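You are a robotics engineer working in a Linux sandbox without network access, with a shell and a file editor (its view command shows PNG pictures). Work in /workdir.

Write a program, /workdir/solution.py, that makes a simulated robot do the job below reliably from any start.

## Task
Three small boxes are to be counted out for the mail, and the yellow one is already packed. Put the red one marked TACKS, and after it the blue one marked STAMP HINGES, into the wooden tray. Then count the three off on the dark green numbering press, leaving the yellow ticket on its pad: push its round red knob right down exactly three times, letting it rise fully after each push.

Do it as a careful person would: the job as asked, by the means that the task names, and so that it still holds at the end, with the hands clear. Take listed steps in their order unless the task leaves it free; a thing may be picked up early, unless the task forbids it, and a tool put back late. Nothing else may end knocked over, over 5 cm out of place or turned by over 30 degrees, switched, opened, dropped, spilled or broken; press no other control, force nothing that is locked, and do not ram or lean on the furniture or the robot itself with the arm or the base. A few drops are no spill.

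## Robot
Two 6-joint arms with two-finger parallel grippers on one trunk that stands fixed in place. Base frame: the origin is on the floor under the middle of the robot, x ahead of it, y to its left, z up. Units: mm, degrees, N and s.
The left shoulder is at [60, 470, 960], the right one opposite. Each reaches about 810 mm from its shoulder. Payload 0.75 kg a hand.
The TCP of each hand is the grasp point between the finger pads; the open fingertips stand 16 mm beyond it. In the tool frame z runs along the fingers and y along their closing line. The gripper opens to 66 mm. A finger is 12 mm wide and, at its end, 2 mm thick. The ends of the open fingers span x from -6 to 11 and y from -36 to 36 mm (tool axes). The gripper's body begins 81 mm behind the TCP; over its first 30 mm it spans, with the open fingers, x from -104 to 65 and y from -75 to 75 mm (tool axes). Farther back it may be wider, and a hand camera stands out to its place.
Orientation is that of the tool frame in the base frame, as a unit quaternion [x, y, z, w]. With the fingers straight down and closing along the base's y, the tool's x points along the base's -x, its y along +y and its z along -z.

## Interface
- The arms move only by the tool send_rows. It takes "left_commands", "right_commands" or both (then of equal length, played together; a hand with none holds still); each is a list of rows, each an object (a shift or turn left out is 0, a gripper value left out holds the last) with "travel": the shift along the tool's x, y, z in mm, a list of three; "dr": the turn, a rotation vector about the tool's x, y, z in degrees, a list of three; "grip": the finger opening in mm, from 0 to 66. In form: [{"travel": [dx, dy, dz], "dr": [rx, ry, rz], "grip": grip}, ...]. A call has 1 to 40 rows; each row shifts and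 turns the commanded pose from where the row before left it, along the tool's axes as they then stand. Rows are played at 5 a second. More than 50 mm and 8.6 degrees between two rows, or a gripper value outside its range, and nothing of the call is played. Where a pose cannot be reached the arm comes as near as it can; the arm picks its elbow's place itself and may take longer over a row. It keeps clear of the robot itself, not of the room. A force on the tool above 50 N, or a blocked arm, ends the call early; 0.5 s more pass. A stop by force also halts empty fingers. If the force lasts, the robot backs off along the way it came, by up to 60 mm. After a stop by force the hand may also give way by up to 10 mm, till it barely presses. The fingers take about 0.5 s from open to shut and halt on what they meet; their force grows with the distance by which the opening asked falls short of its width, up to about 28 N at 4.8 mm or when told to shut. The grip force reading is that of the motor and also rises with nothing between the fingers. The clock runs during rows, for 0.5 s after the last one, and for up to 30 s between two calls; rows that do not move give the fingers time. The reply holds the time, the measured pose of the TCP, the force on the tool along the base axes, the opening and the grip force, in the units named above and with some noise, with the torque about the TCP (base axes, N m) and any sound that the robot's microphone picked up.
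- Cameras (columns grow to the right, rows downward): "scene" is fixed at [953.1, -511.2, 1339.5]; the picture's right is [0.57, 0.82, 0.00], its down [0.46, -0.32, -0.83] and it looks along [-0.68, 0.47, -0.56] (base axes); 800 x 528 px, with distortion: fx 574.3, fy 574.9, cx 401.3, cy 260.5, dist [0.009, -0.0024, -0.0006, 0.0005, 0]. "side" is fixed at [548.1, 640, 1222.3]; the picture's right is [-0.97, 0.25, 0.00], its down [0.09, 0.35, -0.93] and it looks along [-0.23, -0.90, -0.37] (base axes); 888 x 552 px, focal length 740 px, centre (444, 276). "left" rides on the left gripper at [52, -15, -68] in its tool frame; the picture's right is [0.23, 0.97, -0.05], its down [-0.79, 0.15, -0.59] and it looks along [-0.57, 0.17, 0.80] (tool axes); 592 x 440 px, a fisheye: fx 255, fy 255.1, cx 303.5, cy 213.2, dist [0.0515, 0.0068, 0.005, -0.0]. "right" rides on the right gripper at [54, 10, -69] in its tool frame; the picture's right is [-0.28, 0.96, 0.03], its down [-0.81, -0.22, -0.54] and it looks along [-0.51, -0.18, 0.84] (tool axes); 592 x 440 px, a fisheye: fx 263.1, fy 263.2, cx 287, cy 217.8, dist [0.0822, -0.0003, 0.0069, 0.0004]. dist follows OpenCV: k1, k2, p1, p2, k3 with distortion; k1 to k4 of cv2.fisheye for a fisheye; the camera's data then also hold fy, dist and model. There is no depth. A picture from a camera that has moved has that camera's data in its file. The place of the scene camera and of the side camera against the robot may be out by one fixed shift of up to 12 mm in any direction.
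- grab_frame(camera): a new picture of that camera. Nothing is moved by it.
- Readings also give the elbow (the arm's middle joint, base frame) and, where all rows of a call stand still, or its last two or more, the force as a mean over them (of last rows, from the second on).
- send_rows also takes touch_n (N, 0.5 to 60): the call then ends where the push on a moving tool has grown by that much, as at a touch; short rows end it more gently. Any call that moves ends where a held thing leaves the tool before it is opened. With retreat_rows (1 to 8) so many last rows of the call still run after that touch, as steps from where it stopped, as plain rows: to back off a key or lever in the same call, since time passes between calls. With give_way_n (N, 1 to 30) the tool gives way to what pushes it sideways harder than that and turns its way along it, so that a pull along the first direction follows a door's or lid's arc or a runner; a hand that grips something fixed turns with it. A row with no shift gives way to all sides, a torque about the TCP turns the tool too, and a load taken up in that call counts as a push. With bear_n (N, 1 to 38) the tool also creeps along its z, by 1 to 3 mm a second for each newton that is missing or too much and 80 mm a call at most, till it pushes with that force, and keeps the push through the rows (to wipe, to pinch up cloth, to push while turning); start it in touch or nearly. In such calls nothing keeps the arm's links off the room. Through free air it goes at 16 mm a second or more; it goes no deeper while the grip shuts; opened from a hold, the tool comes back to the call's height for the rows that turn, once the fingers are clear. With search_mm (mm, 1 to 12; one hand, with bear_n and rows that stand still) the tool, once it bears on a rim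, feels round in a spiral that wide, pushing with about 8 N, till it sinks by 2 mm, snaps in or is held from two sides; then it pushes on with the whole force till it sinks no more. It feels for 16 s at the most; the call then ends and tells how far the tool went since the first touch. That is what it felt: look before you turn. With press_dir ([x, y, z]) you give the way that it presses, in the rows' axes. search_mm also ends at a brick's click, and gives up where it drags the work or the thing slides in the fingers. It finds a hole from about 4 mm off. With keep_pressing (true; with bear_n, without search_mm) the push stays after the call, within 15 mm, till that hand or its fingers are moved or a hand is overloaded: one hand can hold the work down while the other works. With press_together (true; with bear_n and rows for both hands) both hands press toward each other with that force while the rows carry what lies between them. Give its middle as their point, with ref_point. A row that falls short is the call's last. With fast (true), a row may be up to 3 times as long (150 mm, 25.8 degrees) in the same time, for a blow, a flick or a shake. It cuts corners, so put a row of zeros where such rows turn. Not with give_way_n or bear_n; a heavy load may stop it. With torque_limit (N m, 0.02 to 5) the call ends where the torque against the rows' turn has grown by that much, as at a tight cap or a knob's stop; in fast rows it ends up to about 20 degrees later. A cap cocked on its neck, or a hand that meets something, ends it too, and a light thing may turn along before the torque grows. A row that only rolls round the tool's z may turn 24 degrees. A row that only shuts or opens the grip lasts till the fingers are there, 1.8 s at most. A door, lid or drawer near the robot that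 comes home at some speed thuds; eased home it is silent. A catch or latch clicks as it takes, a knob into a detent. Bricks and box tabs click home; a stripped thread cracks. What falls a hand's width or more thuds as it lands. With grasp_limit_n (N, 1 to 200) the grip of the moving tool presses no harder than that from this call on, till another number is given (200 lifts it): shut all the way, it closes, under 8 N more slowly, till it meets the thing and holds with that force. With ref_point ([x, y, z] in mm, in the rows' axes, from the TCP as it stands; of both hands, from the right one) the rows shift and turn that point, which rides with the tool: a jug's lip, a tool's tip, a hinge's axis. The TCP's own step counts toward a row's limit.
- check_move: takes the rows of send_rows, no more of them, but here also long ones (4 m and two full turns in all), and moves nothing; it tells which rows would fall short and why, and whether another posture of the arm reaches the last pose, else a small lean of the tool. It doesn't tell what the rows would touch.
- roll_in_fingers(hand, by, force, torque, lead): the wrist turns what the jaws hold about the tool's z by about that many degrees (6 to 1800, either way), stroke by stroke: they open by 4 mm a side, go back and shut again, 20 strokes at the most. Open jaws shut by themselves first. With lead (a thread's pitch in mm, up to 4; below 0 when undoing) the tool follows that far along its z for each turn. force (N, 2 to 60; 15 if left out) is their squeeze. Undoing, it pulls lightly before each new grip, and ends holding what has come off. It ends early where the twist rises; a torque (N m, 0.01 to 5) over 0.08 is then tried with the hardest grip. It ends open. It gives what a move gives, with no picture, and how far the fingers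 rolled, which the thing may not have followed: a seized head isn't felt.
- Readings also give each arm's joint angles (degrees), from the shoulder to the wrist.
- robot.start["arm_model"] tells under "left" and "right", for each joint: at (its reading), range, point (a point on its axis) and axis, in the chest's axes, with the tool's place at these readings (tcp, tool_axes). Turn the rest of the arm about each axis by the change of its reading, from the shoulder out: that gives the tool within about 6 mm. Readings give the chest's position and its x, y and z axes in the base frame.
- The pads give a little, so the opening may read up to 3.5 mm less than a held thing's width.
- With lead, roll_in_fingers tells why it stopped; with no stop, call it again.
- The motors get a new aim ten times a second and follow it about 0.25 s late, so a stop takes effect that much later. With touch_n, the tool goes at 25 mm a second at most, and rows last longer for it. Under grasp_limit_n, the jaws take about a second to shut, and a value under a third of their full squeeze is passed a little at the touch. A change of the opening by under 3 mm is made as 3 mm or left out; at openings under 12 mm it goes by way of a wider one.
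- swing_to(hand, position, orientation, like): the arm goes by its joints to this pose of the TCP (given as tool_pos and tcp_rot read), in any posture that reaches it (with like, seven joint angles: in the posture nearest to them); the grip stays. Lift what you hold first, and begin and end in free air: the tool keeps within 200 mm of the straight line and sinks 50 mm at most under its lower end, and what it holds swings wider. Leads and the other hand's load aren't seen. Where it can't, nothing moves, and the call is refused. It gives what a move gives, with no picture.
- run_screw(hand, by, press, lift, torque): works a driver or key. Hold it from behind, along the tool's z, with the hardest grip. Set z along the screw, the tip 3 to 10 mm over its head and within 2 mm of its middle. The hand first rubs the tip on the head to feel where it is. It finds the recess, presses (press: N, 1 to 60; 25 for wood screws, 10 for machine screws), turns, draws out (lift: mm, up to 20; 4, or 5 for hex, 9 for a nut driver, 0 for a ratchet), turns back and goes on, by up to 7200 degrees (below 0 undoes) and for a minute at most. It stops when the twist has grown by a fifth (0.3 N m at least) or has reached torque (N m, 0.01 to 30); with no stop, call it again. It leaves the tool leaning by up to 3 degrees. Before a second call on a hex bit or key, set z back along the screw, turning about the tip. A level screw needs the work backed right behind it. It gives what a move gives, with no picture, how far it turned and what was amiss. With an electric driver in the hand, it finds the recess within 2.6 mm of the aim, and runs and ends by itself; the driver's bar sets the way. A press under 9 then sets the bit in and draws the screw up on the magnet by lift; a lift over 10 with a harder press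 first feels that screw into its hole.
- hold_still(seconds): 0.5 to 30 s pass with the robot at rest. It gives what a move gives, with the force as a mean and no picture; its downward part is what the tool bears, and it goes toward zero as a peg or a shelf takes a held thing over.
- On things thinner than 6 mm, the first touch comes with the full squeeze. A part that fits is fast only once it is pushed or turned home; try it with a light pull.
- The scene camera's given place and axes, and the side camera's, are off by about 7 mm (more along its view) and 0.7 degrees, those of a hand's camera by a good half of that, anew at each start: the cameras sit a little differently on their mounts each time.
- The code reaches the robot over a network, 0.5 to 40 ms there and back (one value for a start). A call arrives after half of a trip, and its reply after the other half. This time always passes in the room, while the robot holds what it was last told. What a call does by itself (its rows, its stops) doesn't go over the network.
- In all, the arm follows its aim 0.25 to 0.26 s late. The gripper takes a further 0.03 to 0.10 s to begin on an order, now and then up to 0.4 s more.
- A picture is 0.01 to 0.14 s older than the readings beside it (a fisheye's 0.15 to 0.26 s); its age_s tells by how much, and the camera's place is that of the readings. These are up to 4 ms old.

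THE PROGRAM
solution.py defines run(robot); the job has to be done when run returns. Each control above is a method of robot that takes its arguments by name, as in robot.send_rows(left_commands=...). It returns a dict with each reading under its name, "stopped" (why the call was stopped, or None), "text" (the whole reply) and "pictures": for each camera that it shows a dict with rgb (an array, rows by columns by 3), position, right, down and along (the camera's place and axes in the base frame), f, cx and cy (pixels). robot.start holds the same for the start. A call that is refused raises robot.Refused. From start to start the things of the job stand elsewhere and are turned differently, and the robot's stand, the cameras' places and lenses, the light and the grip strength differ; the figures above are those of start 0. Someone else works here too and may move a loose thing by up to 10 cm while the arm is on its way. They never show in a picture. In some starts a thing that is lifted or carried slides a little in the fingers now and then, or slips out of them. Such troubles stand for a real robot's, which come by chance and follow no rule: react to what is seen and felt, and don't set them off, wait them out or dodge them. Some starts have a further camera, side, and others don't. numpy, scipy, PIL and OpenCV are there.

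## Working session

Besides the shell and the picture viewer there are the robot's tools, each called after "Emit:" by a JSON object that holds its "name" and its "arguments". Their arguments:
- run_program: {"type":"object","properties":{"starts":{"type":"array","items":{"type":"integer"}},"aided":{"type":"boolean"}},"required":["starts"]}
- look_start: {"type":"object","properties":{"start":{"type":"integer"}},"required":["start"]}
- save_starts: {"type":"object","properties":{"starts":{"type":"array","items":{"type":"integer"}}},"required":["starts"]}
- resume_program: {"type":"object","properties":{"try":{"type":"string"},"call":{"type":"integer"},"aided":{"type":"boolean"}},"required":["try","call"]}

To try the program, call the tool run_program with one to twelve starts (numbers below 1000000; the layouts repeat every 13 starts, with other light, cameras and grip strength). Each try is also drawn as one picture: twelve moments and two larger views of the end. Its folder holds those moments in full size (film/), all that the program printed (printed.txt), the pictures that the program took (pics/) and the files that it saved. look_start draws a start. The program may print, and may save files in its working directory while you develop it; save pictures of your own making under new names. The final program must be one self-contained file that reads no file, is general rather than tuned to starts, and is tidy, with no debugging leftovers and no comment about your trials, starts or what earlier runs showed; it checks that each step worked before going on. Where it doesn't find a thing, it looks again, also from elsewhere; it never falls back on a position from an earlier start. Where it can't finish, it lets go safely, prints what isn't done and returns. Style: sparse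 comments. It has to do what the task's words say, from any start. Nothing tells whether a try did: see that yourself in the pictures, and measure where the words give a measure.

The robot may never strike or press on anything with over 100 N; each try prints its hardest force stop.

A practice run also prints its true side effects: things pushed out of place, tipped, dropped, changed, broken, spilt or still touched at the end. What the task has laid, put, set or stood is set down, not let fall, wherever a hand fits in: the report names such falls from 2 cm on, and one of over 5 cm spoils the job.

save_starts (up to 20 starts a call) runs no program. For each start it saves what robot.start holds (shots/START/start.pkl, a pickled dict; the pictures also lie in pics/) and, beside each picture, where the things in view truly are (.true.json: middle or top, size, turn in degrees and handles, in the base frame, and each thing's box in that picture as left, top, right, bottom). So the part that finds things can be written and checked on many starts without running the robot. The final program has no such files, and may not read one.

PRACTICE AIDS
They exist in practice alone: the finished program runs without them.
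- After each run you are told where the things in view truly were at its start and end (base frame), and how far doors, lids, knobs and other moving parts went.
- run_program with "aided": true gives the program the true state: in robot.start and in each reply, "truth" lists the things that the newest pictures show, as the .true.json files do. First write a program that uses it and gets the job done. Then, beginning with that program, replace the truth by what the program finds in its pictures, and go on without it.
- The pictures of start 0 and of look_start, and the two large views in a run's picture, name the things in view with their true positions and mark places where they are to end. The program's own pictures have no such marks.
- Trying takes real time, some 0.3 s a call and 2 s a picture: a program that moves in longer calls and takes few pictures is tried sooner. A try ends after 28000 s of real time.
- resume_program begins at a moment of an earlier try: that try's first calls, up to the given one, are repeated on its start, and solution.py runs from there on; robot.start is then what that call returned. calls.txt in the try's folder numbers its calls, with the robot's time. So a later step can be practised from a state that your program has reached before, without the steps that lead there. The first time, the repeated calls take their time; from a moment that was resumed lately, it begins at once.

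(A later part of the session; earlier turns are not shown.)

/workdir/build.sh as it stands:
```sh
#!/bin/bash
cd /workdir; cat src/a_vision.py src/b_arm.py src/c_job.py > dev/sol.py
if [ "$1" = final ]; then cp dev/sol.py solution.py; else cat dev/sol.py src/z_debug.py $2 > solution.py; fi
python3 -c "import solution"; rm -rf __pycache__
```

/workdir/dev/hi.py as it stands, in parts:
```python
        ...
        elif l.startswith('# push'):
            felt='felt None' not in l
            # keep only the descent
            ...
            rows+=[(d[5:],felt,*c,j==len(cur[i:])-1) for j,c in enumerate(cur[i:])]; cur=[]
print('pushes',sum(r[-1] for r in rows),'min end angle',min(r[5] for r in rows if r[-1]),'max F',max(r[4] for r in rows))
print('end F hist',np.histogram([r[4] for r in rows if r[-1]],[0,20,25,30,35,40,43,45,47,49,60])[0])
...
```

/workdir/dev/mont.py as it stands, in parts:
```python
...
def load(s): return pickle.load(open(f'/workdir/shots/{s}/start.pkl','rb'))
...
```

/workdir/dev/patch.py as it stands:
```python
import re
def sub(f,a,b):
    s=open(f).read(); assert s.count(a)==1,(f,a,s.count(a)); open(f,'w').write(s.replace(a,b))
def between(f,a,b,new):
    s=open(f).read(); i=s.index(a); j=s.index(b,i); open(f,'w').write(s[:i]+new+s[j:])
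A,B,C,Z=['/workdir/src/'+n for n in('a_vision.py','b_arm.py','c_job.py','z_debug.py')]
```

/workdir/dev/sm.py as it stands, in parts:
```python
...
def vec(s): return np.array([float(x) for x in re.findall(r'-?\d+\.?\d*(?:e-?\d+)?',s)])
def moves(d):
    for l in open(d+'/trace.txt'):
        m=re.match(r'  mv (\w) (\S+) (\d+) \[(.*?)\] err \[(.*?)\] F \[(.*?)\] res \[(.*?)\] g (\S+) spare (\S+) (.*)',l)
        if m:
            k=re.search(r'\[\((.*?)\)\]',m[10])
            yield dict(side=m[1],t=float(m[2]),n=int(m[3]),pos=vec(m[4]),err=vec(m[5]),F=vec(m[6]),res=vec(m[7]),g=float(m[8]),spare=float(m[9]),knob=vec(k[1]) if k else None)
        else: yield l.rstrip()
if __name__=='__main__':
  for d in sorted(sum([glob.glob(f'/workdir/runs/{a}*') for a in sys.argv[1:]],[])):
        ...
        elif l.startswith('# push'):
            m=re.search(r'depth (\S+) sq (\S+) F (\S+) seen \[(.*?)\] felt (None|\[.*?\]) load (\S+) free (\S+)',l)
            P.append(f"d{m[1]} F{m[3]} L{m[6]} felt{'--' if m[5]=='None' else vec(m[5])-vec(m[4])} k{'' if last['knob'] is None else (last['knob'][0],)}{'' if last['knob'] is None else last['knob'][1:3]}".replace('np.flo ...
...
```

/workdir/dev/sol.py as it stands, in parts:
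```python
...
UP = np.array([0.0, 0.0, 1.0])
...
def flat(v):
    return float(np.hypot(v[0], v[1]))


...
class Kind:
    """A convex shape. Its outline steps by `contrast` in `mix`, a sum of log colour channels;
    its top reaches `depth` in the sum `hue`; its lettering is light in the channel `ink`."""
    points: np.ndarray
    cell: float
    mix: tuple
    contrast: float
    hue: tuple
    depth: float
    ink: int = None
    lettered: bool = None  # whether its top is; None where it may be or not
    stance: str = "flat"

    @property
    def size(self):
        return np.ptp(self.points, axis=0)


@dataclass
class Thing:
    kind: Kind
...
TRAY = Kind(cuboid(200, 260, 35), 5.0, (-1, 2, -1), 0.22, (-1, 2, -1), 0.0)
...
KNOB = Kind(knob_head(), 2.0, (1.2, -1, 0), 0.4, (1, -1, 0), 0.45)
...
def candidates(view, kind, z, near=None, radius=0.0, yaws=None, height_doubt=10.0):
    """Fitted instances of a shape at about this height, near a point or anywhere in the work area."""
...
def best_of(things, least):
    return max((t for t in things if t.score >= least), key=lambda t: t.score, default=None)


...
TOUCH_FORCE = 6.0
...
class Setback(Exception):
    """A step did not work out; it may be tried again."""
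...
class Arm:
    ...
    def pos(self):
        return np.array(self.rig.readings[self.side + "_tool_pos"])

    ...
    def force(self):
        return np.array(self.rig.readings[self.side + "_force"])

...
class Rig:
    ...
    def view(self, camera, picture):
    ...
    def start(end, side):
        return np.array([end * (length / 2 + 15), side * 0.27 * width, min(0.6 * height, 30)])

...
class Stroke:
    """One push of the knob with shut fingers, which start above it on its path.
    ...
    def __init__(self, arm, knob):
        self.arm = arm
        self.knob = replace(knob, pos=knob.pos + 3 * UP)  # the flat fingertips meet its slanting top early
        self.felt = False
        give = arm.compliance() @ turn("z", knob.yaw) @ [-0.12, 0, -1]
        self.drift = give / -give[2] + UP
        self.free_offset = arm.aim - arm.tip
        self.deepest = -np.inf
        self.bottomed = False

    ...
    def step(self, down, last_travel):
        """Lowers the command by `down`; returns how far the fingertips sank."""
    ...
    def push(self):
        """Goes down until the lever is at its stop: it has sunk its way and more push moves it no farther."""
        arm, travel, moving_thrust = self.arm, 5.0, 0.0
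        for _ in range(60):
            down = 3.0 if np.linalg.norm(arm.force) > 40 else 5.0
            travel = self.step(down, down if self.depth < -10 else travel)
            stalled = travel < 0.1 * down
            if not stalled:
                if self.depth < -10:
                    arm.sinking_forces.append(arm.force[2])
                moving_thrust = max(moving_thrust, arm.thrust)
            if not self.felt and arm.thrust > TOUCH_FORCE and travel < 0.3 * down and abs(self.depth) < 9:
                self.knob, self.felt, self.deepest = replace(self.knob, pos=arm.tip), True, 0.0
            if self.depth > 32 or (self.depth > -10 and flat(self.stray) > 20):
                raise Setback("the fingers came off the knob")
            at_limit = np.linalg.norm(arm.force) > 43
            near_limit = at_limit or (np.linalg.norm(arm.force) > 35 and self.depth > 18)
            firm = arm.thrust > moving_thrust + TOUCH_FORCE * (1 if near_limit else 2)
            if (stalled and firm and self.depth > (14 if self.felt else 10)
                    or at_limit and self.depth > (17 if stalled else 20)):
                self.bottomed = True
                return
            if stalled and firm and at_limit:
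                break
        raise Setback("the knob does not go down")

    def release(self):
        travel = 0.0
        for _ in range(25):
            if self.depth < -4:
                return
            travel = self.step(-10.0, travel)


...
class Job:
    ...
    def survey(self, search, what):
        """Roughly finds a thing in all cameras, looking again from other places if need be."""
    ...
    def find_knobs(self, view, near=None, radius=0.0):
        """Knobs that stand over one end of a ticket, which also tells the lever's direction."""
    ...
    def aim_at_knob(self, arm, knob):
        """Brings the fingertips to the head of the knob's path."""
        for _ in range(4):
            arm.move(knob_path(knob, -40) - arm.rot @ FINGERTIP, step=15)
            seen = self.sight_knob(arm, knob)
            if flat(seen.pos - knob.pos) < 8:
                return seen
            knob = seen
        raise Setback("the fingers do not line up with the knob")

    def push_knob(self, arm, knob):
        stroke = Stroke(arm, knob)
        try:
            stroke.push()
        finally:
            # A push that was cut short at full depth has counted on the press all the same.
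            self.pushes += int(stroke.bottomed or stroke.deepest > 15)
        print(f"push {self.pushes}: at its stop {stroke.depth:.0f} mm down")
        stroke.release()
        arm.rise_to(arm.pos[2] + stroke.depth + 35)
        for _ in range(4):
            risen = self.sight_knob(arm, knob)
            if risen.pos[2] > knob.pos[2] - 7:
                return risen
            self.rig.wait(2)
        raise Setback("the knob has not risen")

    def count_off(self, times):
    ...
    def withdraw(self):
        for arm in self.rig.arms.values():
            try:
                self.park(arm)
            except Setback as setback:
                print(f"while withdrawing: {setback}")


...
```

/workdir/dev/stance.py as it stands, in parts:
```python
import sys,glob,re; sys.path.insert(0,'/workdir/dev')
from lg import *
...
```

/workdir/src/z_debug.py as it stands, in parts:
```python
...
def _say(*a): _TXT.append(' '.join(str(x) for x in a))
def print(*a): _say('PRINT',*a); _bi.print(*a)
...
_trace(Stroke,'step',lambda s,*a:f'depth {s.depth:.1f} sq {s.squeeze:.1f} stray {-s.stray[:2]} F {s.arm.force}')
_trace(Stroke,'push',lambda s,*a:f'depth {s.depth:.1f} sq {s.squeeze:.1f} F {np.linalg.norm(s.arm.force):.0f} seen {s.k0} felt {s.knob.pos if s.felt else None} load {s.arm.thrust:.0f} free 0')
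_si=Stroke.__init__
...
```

View /workdir/runs/024_start2012/film.png

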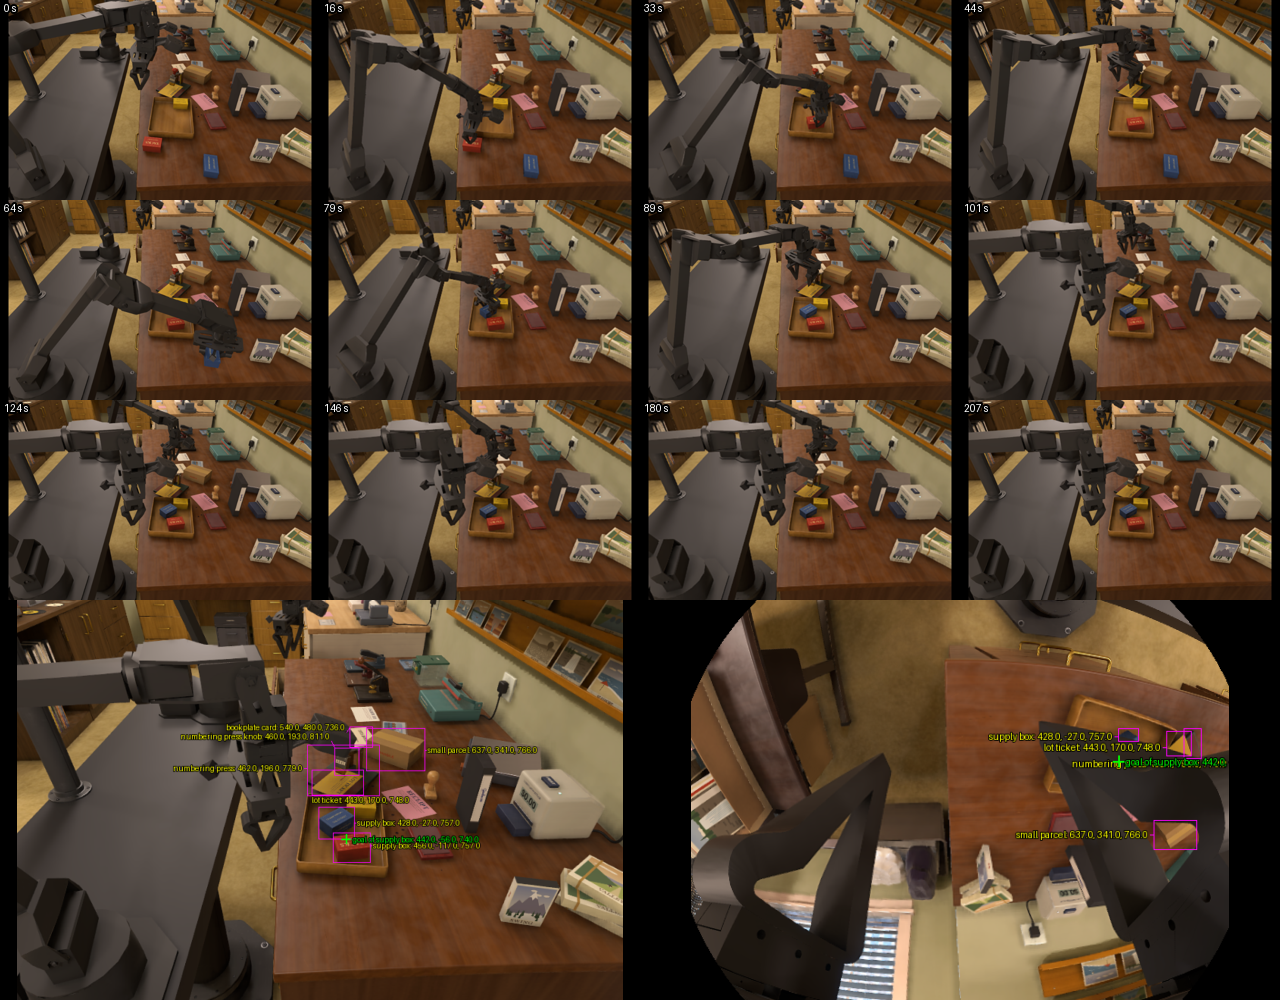

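Emit:
{"name": "resume_program", "arguments": {"try": "024_start2012", "call": 140, "aided": true}}

```text
start 2012: the program ran to its end; ended at 120 s after 2 calls; force stops 0; side effects: numberer lever is still touched; picture: runs/025_start2012/film.png
truly, at the start (base frame, mm): supply box middle [352.0, -236.0, 753.0], turned 171.0 degrees; outgoing mail tray top [442.0, -56.0, 740.0], turned 175.0 degrees; supply box middle [567.0, -338.0, 753.0], turned 80.0 degrees; numbering press knob middle [472.0, 209.0, 811.0], turned to -0.0 degrees (shut 0.0, open 18.0); supply box middle [496.0, 35.0, 757.0], turned 175.0 degrees; outgoing mail tray middle [442.0, -56.0, 753.0], turned 175.0 degrees; lot ticket middle [455.0, 184.0, 748.0], turned -126.0 degrees; numbering press middle [474.0, 212.0, 779.0], turned -36.0 degrees; receipt card middle [632.0, 84.0, 736.0], turned -69.0 degrees; ink pad middle [649.0, -82.0, 743.0], turned -85.0 degrees; void stamp middle [701.0, 122.0, 775.0], turned -98.0 degrees
truly, at the end (base frame, mm): supply box middle [456.0, -117.0, 757.0], turned -170.0 degrees; outgoing mail tray top [442.0, -56.0, 740.0], turned 175.0 degrees; supply box middle [428.0, -27.0, 757.0], turned 39.0 degrees; numbering press knob middle [474.0, 210.0, 791.0], turned to 16.8 degrees (shut 0.0, open 18.0); lot ticket middle [455.0, 183.0, 748.0], turned -126.0 degrees; numbering press middle [475.0, 211.0, 779.0], turned -36.0 degrees; supply box middle [496.0, 35.0, 757.0], turned 175.0 degrees; receipt card middle [632.0, 84.0, 736.0], turned -69.0 degrees; small parcel middle [637.0, 341.0, 766.0], turned -38.0 degrees; void stamp middle [701.0, 122.0, 775.0], turned -98.0 degrees; outgoing mail tray middle [442.0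, -56.0, 753.0], turned 175.0 degrees; bookplate card middle [540.0, 480.0, 736.0], turned -79.0 degrees; boxed video tape middle [765.0, 8.0, 831.0], turned -4.0 degrees; ink pad middle [649.0, -82.0, 743.0], turned -85.0 degrees; postal scale tare key middle [821.0, 236.0, 758.0], slid to -0.0 (shut 0.0, open 3.0); desk right top drawer middle [469.0, -73.0, 582.0], slid to 0.0 (shut 0.0, open 360.0)
truly, parts that move: numbering press knob turns from 0 (shut) to 18 (open) degrees: -0 at the start, -0 to 16.8 on the way, 16.8 at the end; desk right top drawer slides from 0 (shut) to 360 (open) mm: 0 at the start, 0 to 0 on the way, 0 at the end; desk right second drawer slides from 0 (shut) to 360 (open) mm: 0 at the start, 0 to 0 on the way, 0 at the end; postal scale tare key slides from 0 (shut) to 3 (open) mm: -0 at the start, -0 to -0 on the way, -0 at the end
120.4 [470.2, 203.9, 868.6] [4.7, 4.1, 44.1] [(16.8, [511.0, 261.0, 811.0])] None
```

Emit:
{"name": "resume_program", "arguments": {"try": "024_start2012", "call": 243, "aided": true}}

```text
start 2012: the program ran to its end; ended at 196 s after 2 calls; force stops 0; side effects: numberer lever is still touched; picture: runs/026_start2012/film.png
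truly, at the start (base frame, mm): supply box middle [352.0, -236.0, 753.0], turned 171.0 degrees; outgoing mail tray top [442.0, -56.0, 740.0], turned 175.0 degrees; supply box middle [567.0, -338.0, 753.0], turned 80.0 degrees; numbering press knob middle [472.0, 209.0, 811.0], turned to -0.0 degrees (shut 0.0, open 18.0); supply box middle [496.0, 35.0, 757.0], turned 175.0 degrees; outgoing mail tray middle [442.0, -56.0, 753.0], turned 175.0 degrees; lot ticket middle [455.0, 184.0, 748.0], turned -126.0 degrees; numbering press middle [474.0, 212.0, 779.0], turned -36.0 degrees; receipt card middle [632.0, 84.0, 736.0], turned -69.0 degrees; ink pad middle [649.0, -82.0, 743.0], turned -85.0 degrees; void stamp middle [701.0, 122.0, 775.0], turned -98.0 degrees
truly, at the end (base frame, mm): supply box middle [456.0, -117.0, 757.0], turned -170.0 degrees; outgoing mail tray top [442.0, -56.0, 740.0], turned 175.0 degrees; supply box middle [428.0, -27.0, 757.0], turned 39.0 degrees; numbering press knob middle [462.0, 196.0, 791.0], turned to 16.8 degrees (shut 0.0, open 18.0); lot ticket middle [443.0, 169.0, 748.0], turned -125.0 degrees; numbering press middle [462.0, 196.0, 779.0], turned -35.0 degrees; supply box middle [496.0, 35.0, 757.0], turned 175.0 degrees; receipt card middle [632.0, 84.0, 736.0], turned -69.0 degrees; small parcel middle [637.0, 341.0, 766.0], turned -38.0 degrees; outgoing mail tray middle [442.0, -56.0, 753.0], turned 175.0 degrees; void stamp middle [701.0, 122.0, 775.0], turned -98.0 degrees; bookplate card middle [540.0, 480.0, 736.0], turned -79.0 degrees; ink pad middle [649.0, -82.0, 743.0], turned -85.0 degrees; boxed video tape middle [765.0, 8.0, 831.0], turned -4.0 degrees; postal scale tare key middle [821.0, 236.0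, 758.0], slid to -0.0 (shut 0.0, open 3.0); desk right top drawer middle [469.0, -73.0, 582.0], slid to 0.0 (shut 0.0, open 360.0)
truly, parts that move: numbering press knob turns from 0 (shut) to 18 (open) degrees: -0 at the start, -0 to 16.8 on the way, 16.8 at the end; postal scale tare key slides from 0 (shut) to 3 (open) mm: -0 at the start, -0 to -0 on the way, -0 at the end; desk right top drawer slides from 0 (shut) to 360 (open) mm: 0 at the start, 0 to 0 on the way, 0 at the end
195.8 [457.3, 191.3, 868.7] [8.9, 1.0, 43.3] [(16.8, [498.0, 247.0, 811.0])] None
```

Emit:
{"name": "save_starts", "arguments": {"starts": [2012]}}

```text
shots/2012: start.pkl, pics/000_scene.true.json, pics/000_right.true.json, pics/000_left.true.json, pics/000_side.true.json
```

```bash
cd /workdir && ls runs/024_start2012/pics | grep left.png | tr '\n' ' '; cat runs/024_start2012/pics/246_left.json
```

```text
000_left.png 054_left.png 107_left.png 113_left.png 126_left.png 130_left.png 134_left.png 163_left.png 168_left.png 173_left.png 176_left.png 209_left.png 212_left.png 242_left.png 246_left.png 276_left.png {"position": [429.3, 226.3, 989.7], "right": [0.2557, 0.9653, -0.0534], "down": [0.8357, -0.193, 0.5141], "along": [0.4859, -0.1762, -0.8561], "f": 262.2, "cx": 291.6, "cy": 228.6, "fy": 262.3, "dist": [0.0698, 0.0053, 0.0043, 0.0], "model": "fisheye", "age_s": 0.244}
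```

```bash
cd /workdir && cat > dev/k2012.py <<'EOF'
import sys,pickle,json,numpy as np
sys.path.insert(0,'dev')
from sol import *
from PIL import Image
np.set_printoptions(precision=1,suppress=True)
st=pickle.load(open('shots/2012/start.pkl','rb'))
class R: start=st
job=Job(R); rig=job.rig; arm=rig.arms['left']
def ax(p): return np.array([p['right'],p['down'],p['along']]).T
p0=st['pictures']['left']; M=arm.rot.T@ax(p0); t=arm.rot.T@(np.array(p0['position'])-arm.pos)
job.desk=735
knob=None
for n in (54,107,113,126,130,134,163,168,173,176,209,212,242,246,276):
    p=json.load(open(f'runs/024_start2012/pics/{n:03d}_left.json')); p['rgb']=np.array(Image.open(f'runs/024_start2012/pics/{n:03d}_left.png').convert('RGB'))
    rot=Rotation.from_matrix(ax(p)@M.T); pos=np.array(p['position'])-rot.apply(t)
    opened=n in(54,107,113,126,163,168)
    rig.readings=dict(st,left_tool_pos=pos,left_tcp_rot=rot.as_quat(),left_grip_width=65.8 if opened else 0)
    v=rig.view('left',p)
    if n in(126,168): knob=best_of(job.find_knobs(v,np.array([460,195,790.]),140),.6)
    elif not opened: knob=best_of(candidates(v,KNOB,knob.pos[2],knob.pos,35,[knob.yaw],15.0),.55)
    print(n,'tip',arm.tip,'mount',arm.mount,round(arm.mount_quality,2),knob and (knob.pos,round(knob.yaw),round(knob.score,2)))
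EOF
python3 dev/k2012.py
```

```text
54 tip [ 296.9  398.2 1039.8] mount [ 3.2 -2.5  1. ] 0.93 None
107 tip [ 296.8  398.2 1039.7] mount [ 3.2 -2.5  1. ] 0.93 None
113 tip [ 296.8  398.2 1039.7] mount [ 3.2 -2.5  1. ] 0.93 None
126 tip [433.9 202.6 974.7] mount [ 3.2 -2.5  1. ] 0.93 (array([470.5, 217.5, 867.1]), 55, np.float64(0.88))
130 tip [484.7 237.3 941.5] mount [ 3.2 -2.5  1. ] 0.93 (array([474.4, 217. , 870.3]), 55, np.float64(0.99))
134 tip [484.5 229.2 918.4] mount [ 3.2 -2.5  1. ] 0.93 (array([475.7, 218.4, 869.7]), 55, np.float64(0.98))
163 tip [449.7 201.8 912.9] mount [ 3.2 -2.5  1. ] 0.93 (array([475.7, 218.4, 869.7]), 55, np.float64(0.98))
168 tip [429.2 199.5 962. ] mount [ 3.2 -2.5  1. ] 0.93 (array([456.4, 207.3, 868.8]), 55, np.float64(0.9))
173 tip [470.3 231.  944.6] mount [ 3.2 -2.5  1. ] 0.93 (array([459.7, 206.7, 870.5]), 55, np.float64(0.98))
176 tip [468.1 221.6 917.3] mount [ 3.2 -2.5  1. ] 0.93 (array([461. , 208.5, 869.8]), 55, np.float64(0.98))
209 tip [461.9 211.9 908.8] mount [ 3.2 -2.5  1. ] 0.93 (array([462.5, 206.7, 869.9]), 55, np.float64(0.93))
212 tip [472.  217.5 907.8] mount [ 3.2 -2.5  1. ] 0.93 (array([463.1, 206.6, 870.1]), 55, np.float64(0.97))
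242 tip [461.4 210.5 908.2] mount [ 3.2 -2.5  1. ] 0.93 (array([462.2, 206.6, 869.7]), 55, np.float64(0.93))
246 tip [471.4 219.7 904.3] mount [ 3.2 -2.5  1. ] 0.93 (array([463. , 206.6, 870.2]), 55, np.float64(0.98))
276 tip [456.  208.4 900.9] mount [ 3.2 -2.5  1. ] 0.93 (array([463.5, 204.6, 870.1]), 55, np.float64(0.86))
```

```bash
cd /workdir && cat > dev/pushes.py <<'EOF'
import sys,glob,re,numpy as np,os
sys.path.insert(0,'/workdir/dev')
from sm import *
np.set_printoptions(precision=1,suppress=True,linewidth=200)
def pushes(pats):
  for d in sorted(sum([glob.glob('/workdir/runs/'+p+'*') for p in pats],[])):
    if not os.path.exists(d+'/trace.txt'): continue
    last=None;cur=[]
    for l in moves(d):
        if isinstance(l,dict): last=l
        elif l.startswith('# sight_knob'): cur=[]
        elif l.startswith('# step') and last['knob'] is not None: cur.append(last)
        elif l.startswith('# push') and cur:
            m=re.search(r'depth (\S+) sq (\S+) F (\S+) seen \[(.*?)\] felt (None|\[.*?\]) load (\S+)',l)
            if not m: continue
            seen=vec(m[4]); ref=seen if m[5]=='None' else vec(m[5])
            dep=np.array([float(m[1])+seen[2]-ref[2]+cur[-1]['pos'][2]-c['pos'][2] for c in cur])
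            F=np.array([c['F'] for c in cur])
            yield dict(run=d.split('/')[-1],depth=dep,F=F,thrust=F[:,2]-(F[-1,2]-float(m[6])),ang=np.array([c['knob'][0] for c in cur]),piv=np.array([c['knob'][1:3] for c in cur]),corr=ref-seen,aimz=np.array([c['pos'][2]-c['err'][2] for c in cur]))
            cur=[]
if __name__=='__main__':
    P=list(pushes(sys.argv[1:]))
    q=lambda x:np.percentile(x,[0,2,10,50,90,98,100])
    print(len(P))
    print('end depth',q([p['depth'][-1] for p in P]))
    print('end angle',q([p['ang'][-1] for p in P]))
    print('depth when first at stop',q([p['depth'][np.argmax(p['ang']>16.55)] for p in P]))
    print('depth at first touch',q([(p['depth']-p['ang']*1.05)[np.argmax(p['ang']>0.2)] for p in P]))
    print('deepest while angle<15',q([p['depth'][p['ang']<15].max() for p in P]))
    print('corr z',q([p['corr'][2] for p in P if p['corr'].any()]))
    print('F when first at stop',q([np.linalg.norm(p['F'][np.argmax(p['ang']>16.55)]) for p in P]))
    print('max F before stop',q([np.linalg.norm(p['F'][p['ang']<16.3],axis=1).max() for p in P]))
    print('end F',q([np.linalg.norm(p['F'][-1]) for p in P]))
    ex=[];st=[]
    for p in P:
        tr=np.diff(p['depth']); dn=-np.diff(p['aimz']); mv=0
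        for i in range(len(tr)):
            if tr[i]>=.1*dn[i]: mv=max(mv,p['thrust'][i+1])
            elif .5<p['ang'][i+1]<16.3: ex.append((p['run'],p['depth'][i+1].round(1),p['ang'][i+1],round(p['thrust'][i+1]-mv),round(np.linalg.norm(p['F'][i+1]))))
            elif p['ang'][i+1]<=.5 and p['depth'][i+1]>-10: st.append((p['depth'][i+1],p['thrust'][i+1]-mv))
    print('mid-stroke stalls',str(ex).replace('np.float64',''))
    print('stalls at top',len(st),q([s[0] for s in st]) if st else '',q([s[1] for s in st]) if st else '')
EOF
python3 dev/pushes.py 00 01 02
```

```text
Traceback (most recent call last):
  File "/workdir/dev/pushes.py", line 22, in <module>
    P=list(pushes(sys.argv[1:]))
  File "/workdir/dev/pushes.py", line 12, in pushes
    elif l.startswith('# step') and last['knob'] is not None: cur.append(last)
                                    ~~~~^^^^^^^^
TypeError: 'NoneType' object is not subscriptable
```

```bash
cd /workdir && sed -i "s/l.startswith('# step') and last\['knob'\]/l.startswith('# step') and last and last['knob']/" dev/pushes.py && python3 dev/pushes.py 00 01 02; echo; python3 dev/pushes.py 01 02
```

```text
177
end depth [14.3 15.9 16.6 19.  20.1 21.  22.3]
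end angle [16.7 16.8 16.8 16.8 16.8 16.8 16.8]
depth when first at stop [14.2 15.7 16.6 18.8 20.1 20.6 22. ]
depth at first touch [-5.  -3.8 -2.8 -0.5  0.8  1.4  1.6]
deepest while angle<15 [ 0.   7.8 11.8 14.5 16.9 17.6 18.2]
corr z [-2.9 -2.3 -0.9  0.5  2.3  3.9  4.8]
F when first at stop [11.4 12.5 16.6 22.5 34.9 40.4 43. ]
max F before stop [ 9.2 10.6 13.2 23.7 31.3 32.8 34.8]
end F [18.  18.4 21.  29.4 43.7 46.2 47.2]
mid-stroke stalls [('008_start1', (-0.7), (3.1), 0, 17), ('008_start1', (-2.4), (1.5), 3, 24), ('008_start1', (10.1), (11.6), 1, 7), ('008_start1', (10.0), (11.7), 2, 11), ('008_start5', (1.4), (3.8), -1, 9), ('008_start5', (1.4), (4.0), 2, 10), ('008_start5', (6.3), (8.1), -1, 10), ('008_start5', (6.0), (8.1), -1, 7), ('008_start6', (4.2), (6.6), -2, 9), ('008_start6', (3.4), (5.9), 0, 17), ('008_start6', (2.9), (5.5), -2, 8), ('008_start6', (2.4), (4.9), 1, 19), ('009_start12', (0.3), (1.8), -3, 4), ('009_start12', (-0.1), (1.3), 0, 8), ('009_start12', (-0.4), (1.4), -2, 5), ('009_start9', (1.1), (0.9), 2, 18), ('009_start9', (1.0), (1.0), 2, 16), ('013_start12', (-0.9), (1.0), 1, 12), ('023_start1017', (-1.1), (0.6), 4, 17), ('023_start1018', (1.9), (1.2), 3, 16), ('023_start1050', (0.7), (0.6), 11, 21)]
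stalls at top 307 [-7.1 -4.9 -2.8 -1.6  0.3  1.2  2. ] [-5.9 -2.7  0.8  7.1 14.8 17.4 21.7]

135
end depth [15.9 16.3 17.3 19.1 20.3 21.4 22.3]
end angle [16.7 16.8 16.8 16.8 16.8 16.8 16.8]
depth when first at stop [15.8 16.2 17.1 19.  20.2 20.7 22. ]
depth at first touch [-3.6 -3.2 -2.1 -0.2  0.8  1.4  1.6]
deepest while angle<15 [ 4.9 10.8 12.3 14.8 17.1 17.7 18.2]
corr z [-2.9 -2.  -0.8  0.4  1.9  2.4  2.6]
F when first at stop [11.6 12.6 16.3 22.3 34.2 36.3 39.3]
max F before stop [ 9.2 10.  12.5 23.1 31.2 32.1 32.4]
end F [18.  18.2 20.3 28.4 42.9 44.6 45.6]
mid-stroke stalls [('013_start12', (-0.9), (1.0), 1, 12), ('023_start1017', (-1.1), (0.6), 4, 17), ('023_start1018', (1.9), (1.2), 3, 16), ('023_start1050', (0.7), (0.6), 11, 21)]
stalls at top 218 [-2.9 -2.7 -2.4 -1.3  0.4  1.2  2. ] [-5.6 -2.2  1.2  7.1 14.9 17.8 21.7]
```

```bash
cd /workdir && python3 - <<'EOF'
import sys
sys.path.insert(0,'/workdir/dev')
from patch import *
sub(C,"""        self.felt = False
""","")
sub(C,"""    @property
    def squeeze(self):
""","""    @property
    def off_knob(self):
        return self.depth > 32 or (self.depth > -10 and flat(self.stray) > 20)

    @property
    def squeeze(self):
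""")
sub(C,"""            if not self.felt and arm.thrust > TOUCH_FORCE and travel < 0.3 * down and abs(self.depth) < 9:
                self.knob, self.felt, self.deepest = replace(self.knob, pos=arm.tip), True, 0.0
            if self.depth > 32 or (self.depth > -10 and flat(self.stray) > 20):
""","""            if self.off_knob:
""")
sub(C,"""            if (stalled and firm and self.depth > (14 if self.felt else 10)
                    or at_limit and self.depth > (17 if stalled else 20)):
""","""            if (stalled and firm and self.depth > 10) or (at_limit and self.depth > (16 if stalled else 20)):
""")
sub(C,"""            if self.depth < -4:
                return
""","""            if self.depth < -4 or self.off_knob:
                return
""")
sub(C,"""            stroke.push()
        finally:
            # A push that was cut short at full depth has counted on the press all the same.
            self.pushes += int(stroke.bottomed or stroke.deepest > 15)
        print(f"push {self.pushes}: at its stop {stroke.depth:.0f} mm down")
        stroke.release()
""","""            stroke.push()
        finally:
            # A push that was cut short at full depth has counted on the press all the same.
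            if stroke.bottomed or stroke.deepest > 14:
                self.pushes += 1
                print(f"push {self.pushes}: {stroke.deepest:.0f} mm down")
            stroke.release()
""")
sub(C,"""            if flat(seen.pos - knob.pos) < 8:
""","""            if np.linalg.norm(seen.pos - knob.pos) < 8:
""")
sub(Z,"felt {s.knob.pos if s.felt else None}","felt None")
EOF
grep -n felt src/*.py | cut -c1-120
cat > dev/x_press.py <<'EOF'
# press only, many pushes
def _run(robot):
    job=Job(robot)
    job.tray=job.survey(lambda v: candidates(v, TRAY, job.desk), "the tray"); job.desk=job.tray.pos[2]
    job.count_off(3); job.withdraw()
EOF
cat > dev/x_stop.py <<'EOF'
# press only; first push is driven into the force stop, second is aborted at the bottom
_p=Stroke.push; _n=[0]
def _push(s):
    _p(s); _n[0]+=1
    if _n[0]==1:
        s.bottomed=False
        for _ in range(25): s.step(3.0,0)
    if _n[0]==2:
        s.bottomed=False; raise Setback('test abort')
Stroke.push=_push
def _run(robot):
    job=Job(robot)
    job.tray=job.survey(lambda v: candidates(v, TRAY, job.desk), "the tray"); job.desk=job.tray.pos[2]
    job.count_off(3); job.withdraw()
EOF
./build.sh dev dev/x_stop.py
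```

```text
src/b_arm.py:243:        raise Setback("nothing was felt underneath")
src/z_debug.py:23:_trace(Stroke,'push',lambda s,*a:f'depth {s.depth:.1f} sq {s.squeeze:.1f} F {np.linalg.norm(s.arm.forc
```

Emit:
{"name": "run_program", "arguments": {"starts": [2012,1011,1016,2001], "aided": true}}

```text
start 2012: the program ran to its end; ended at 111 s after 141 calls; force stops 1, the hardest at 57 N; side effects: none; picture: runs/028_start2012/film.png
truly, at the start (base frame, mm): supply box middle [352.0, -236.0, 753.0], turned 171.0 degrees; outgoing mail tray top [442.0, -56.0, 740.0], turned 175.0 degrees; supply box middle [567.0, -338.0, 753.0], turned 80.0 degrees; numbering press knob middle [472.0, 209.0, 811.0], turned to -0.0 degrees (shut 0.0, open 18.0); supply box middle [496.0, 35.0, 757.0], turned 175.0 degrees; outgoing mail tray middle [442.0, -56.0, 753.0], turned 175.0 degrees; lot ticket middle [455.0, 184.0, 748.0], turned -126.0 degrees; numbering press middle [474.0, 212.0, 779.0], turned -36.0 degrees; receipt card middle [632.0, 84.0, 736.0], turned -69.0 degrees; ink pad middle [649.0, -82.0, 743.0], turned -85.0 degrees; void stamp middle [701.0, 122.0, 775.0], turned -98.0 degrees
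truly, at the end (base frame, mm): supply box middle [352.0, -236.0, 753.0], turned 171.0 degrees; outgoing mail tray top [442.0, -56.0, 740.0], turned 175.0 degrees; supply box middle [567.0, -338.0, 753.0], turned 80.0 degrees; numbering press knob middle [473.0, 207.0, 811.0], turned to -0.0 degrees (shut 0.0, open 18.0); numbering press middle [475.0, 210.0, 779.0], turned -36.0 degrees; bookplate card middle [540.0, 480.0, 736.0], turned -79.0 degrees; lot ticket middle [456.0, 183.0, 748.0], turned -126.0 degrees; small parcel middle [637.0, 341.0, 766.0], turned -38.0 degrees
truly, parts that move: numbering press knob turns from 0 (shut) to 18 (open) degrees: -0 at the start, -0 to 16.8 on the way, -0 at the end; postal scale tare key slides from 0 (shut) to 3 (open) mm: -0 at the start, -0 to -0 on the way, -0 at the end; desk right top drawer slides from 0 (shut) to 360 (open) mm: 0 at the start, 0 to 0 on the way, 0 at the end
push 1: 21 mm down
press: stopped in row 1 (left hand): the force on the tool passed its limit at 57 N (the readings are from after the stop); the commanded pose is now the measured one
push 2: 20 mm down
press: test abort
push 3: 20 mm down

start 1011: the program ran to its end; ended at 112 s after 136 calls; force stops 1, the hardest at 53 N; side effects: none; picture: runs/028_start1011/film.png
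truly, at the start (base frame, mm): supply box middle [352.0, -236.0, 753.0], turned 171.0 degrees; outgoing mail tray top [442.0, -56.0, 740.0], turned 175.0 degrees; supply box middle [567.0, -338.0, 753.0], turned 80.0 degrees; numbering press knob middle [472.0, 209.0, 811.0], turned to -0.0 degrees (shut 0.0, open 18.0); outgoing mail tray middle [442.0, -56.0, 753.0], turned 175.0 degrees; supply box middle [496.0, 35.0, 757.0], turned 175.0 degrees; lot ticket middle [455.0, 184.0, 748.0], turned -126.0 degrees; numbering press middle [474.0, 212.0, 779.0], turned -36.0 degrees
truly, at the end (base frame, mm): supply box middle [352.0, -236.0, 753.0], turned 171.0 degrees; outgoing mail tray top [442.0, -56.0, 740.0], turned 175.0 degrees; supply box middle [567.0, -338.0, 753.0], turned 80.0 degrees; numbering press knob middle [472.0, 218.0, 811.0], turned to -0.0 degrees (shut 0.0, open 18.0); numbering press middle [475.0, 221.0, 779.0], turned -36.0 degrees; lot ticket middle [455.0, 194.0, 748.0], turned -126.0 degrees; bookplate card middle [540.0, 480.0, 736.0], turned -79.0 degrees; small parcel middle [637.0, 341.0, 766.0], turned -38.0 degrees
truly, parts that move: numbering press knob turns from 0 (shut) to 18 (open) degrees: -0 at the start, -0 to 16.8 on the way, -0 at the end; postal scale tare key slides from 0 (shut) to 3 (open) mm: -0 at the start, -0 to -0 on the way, -0 at the end; desk right top drawer slides from 0 (shut) to 360 (open) mm: 0 at the start, 0 to 0 on the way, 0 at the end
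push 1: 22 mm down
press: stopped in row 1 (left hand): the force on the tool passed its limit at 53 N (the readings are from after the stop); the commanded pose is now the measured one
push 2: 20 mm down
press: test abort
push 3: 20 mm down

start 1016: the program ran to its end; ended at 118 s after 142 calls; force stops 1, the hardest at 55 N; side effects: none; picture: runs/028_start1016/film.png
truly, at the start (base frame, mm): supply box middle [342.0, -356.0, 742.0], turned 146.0 degrees; outgoing mail tray top [423.0, -128.0, 728.0], turned -166.0 degrees; supply box middle [570.0, -387.0, 742.0], turned 95.0 degrees; numbering press knob middle [476.0, 146.0, 800.0], turned to -0.0 degrees (shut 0.0, open 18.0); supply box middle [445.0, -25.0, 746.0], turned -166.0 degrees; outgoing mail tray middle [423.0, -128.0, 742.0], turned -166.0 degrees; lot ticket middle [451.0, 131.0, 737.0], turned -149.0 degrees; numbering press middle [479.0, 148.0, 767.0], turned -59.0 degrees
truly, at the end (base frame, mm): supply box middle [342.0, -356.0, 742.0], turned 146.0 degrees; outgoing mail tray top [423.0, -128.0, 728.0], turned -166.0 degrees; supply box middle [570.0, -387.0, 742.0], turned 95.0 degrees; numbering press knob middle [477.0, 144.0, 800.0], turned to -0.0 degrees (shut 0.0, open 18.0); outgoing mail tray middle [423.0, -128.0, 742.0], turned -166.0 degrees; bookplate card middle [585.0, 404.0, 725.0], turned -70.0 degrees; lot ticket middle [452.0, 129.0, 737.0], turned -149.0 degrees; numbering press middle [480.0, 146.0, 767.0], turned -59.0 degrees
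truly, parts that move: numbering press knob turns from 0 (shut) to 18 (open) degrees: -0 at the start, -0 to 16.8 on the way, -0 at the end; postal scale tare key slides from 0 (shut) to 3 (open) mm: -0 at the start, -0 to -0 on the way, -0 at the end; desk right top drawer slides from 0 (shut) to 360 (open) mm: 0 at the start, 0 to 0 on the way, 0 at the end
push 1: 20 mm down
press: stopped in row 1 (left hand): the force on the tool passed its limit at 55 N (the readings are from after the stop); the commanded pose is now the measured one
push 2: 20 mm down
press: test abort
push 3: 19 mm down

start 2001: the program ran to its end; ended at 119 s after 146 calls; force stops 1, the hardest at 50 N; side effects: none; picture: runs/028_start2001/film.png
truly, at the start (base frame, mm): supply box middle [472.0, -324.0, 755.0], turned -98.0 degrees; outgoing mail tray top [495.0, -101.0, 741.0], turned -179.0 degrees; supply box middle [649.0, -304.0, 755.0], turned 68.0 degrees; numbering press knob middle [495.0, 126.0, 812.0], turned to -0.0 degrees (shut 0.0, open 18.0); lot ticket middle [466.0, 125.0, 750.0], turned -178.0 degrees; numbering press middle [499.0, 126.0, 780.0], turned -88.0 degrees; supply box middle [538.0, -5.0, 759.0], turned -179.0 degrees; outgoing mail tray middle [495.0, -101.0, 755.0], turned -179.0 degrees
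truly, at the end (base frame, mm): supply box middle [472.0, -324.0, 755.0], turned -98.0 degrees; outgoing mail tray top [495.0, -101.0, 741.0], turned -179.0 degrees; supply box middle [649.0, -304.0, 755.0], turned 68.0 degrees; numbering press knob middle [501.0, 116.0, 812.0], turned to -0.0 degrees (shut 0.0, open 18.0)
truly, parts that move: numbering press knob turns from 0 (shut) to 18 (open) degrees: -0 at the start, -0 to 16.8 on the way, -0 at the end; postal scale tare key slides from 0 (shut) to 3 (open) mm: -0 at the start, -0 to -0 on the way, -0 at the end; desk right top drawer slides from 0 (shut) to 360 (open) mm: 0 at the start, 0 to 0 on the way, 0 at the end
push 1: 18 mm down
press: stopped in row 1 (left hand): the force on the tool passed its limit at 50 N (the readings are from after the stop); the commanded pose is now the measured one
push 2: 18 mm down
press: test abort
push 3: 18 mm down
```

```bash
cd /workdir && python3 dev/sm.py 028 2>/dev/null | grep -v start | cut -c1-200; python3 - <<'EOF'
import sys
sys.path.insert(0,'/workdir/dev')
from patch import *
sub(C,"(16 if stalled else 20)","(18 if stalled else 20)")
EOF
cat > dev/x_press.py <<'EOF'
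# press only, many pushes; every second one with a force reading that is too high
_J=[]
_fo=Arm.force.fget
def _force(a):
    f=_fo(a)
    if _J and _J[0].pushes%2: f=f+UP*np.clip(f[2]-6,0,14)
    return f
Arm.force=property(_force)
def _run(robot):
    job=Job(robot); _J.append(job)
    job.tray=job.survey(lambda v: candidates(v, TRAY, job.desk), "the tray"); job.desk=job.tray.pos[2]
    job.count_off(12); job.withdraw()
    _bi.print(job.pushes)
def print(*a):
    _say('PRINT',*a)
    if not a[0].startswith('push'): _bi.print(*a)
EOF
./build.sh dev dev/x_press.py
```

```text
    3 d20.9 F43 L37 felt-- k((16.8),)[511. 262.] | d19.7 F44 L39 felt-- k((16.8),)[512. 270.] | d19.8 F43 L37 felt-- k((16.8),)[512. 270.]
    3 d19.6 F41 L35 felt-- k((16.8),)[533. 180.] | d20.0 F43 L36 felt-- k((16.8),)[533. 179.] | d19.5 F42 L36 felt-- k((16.8),)[533. 179.]
    3 d17.6 F46 L39 felt-- k((16.8),)[565. 123.] | d18.4 F38 L32 felt-- k((16.8),)[565. 123.] | d17.4 F45 L39 felt-- k((16.8),)[567. 119.]
    3 d20.1 F41 L34 felt-- k((16.8),)[511. 262.] | d20.1 F37 L31 felt-- k((16.8),)[512. 261.] | d20.3 F43 L37 felt-- k((16.8),)[512. 261.]
```

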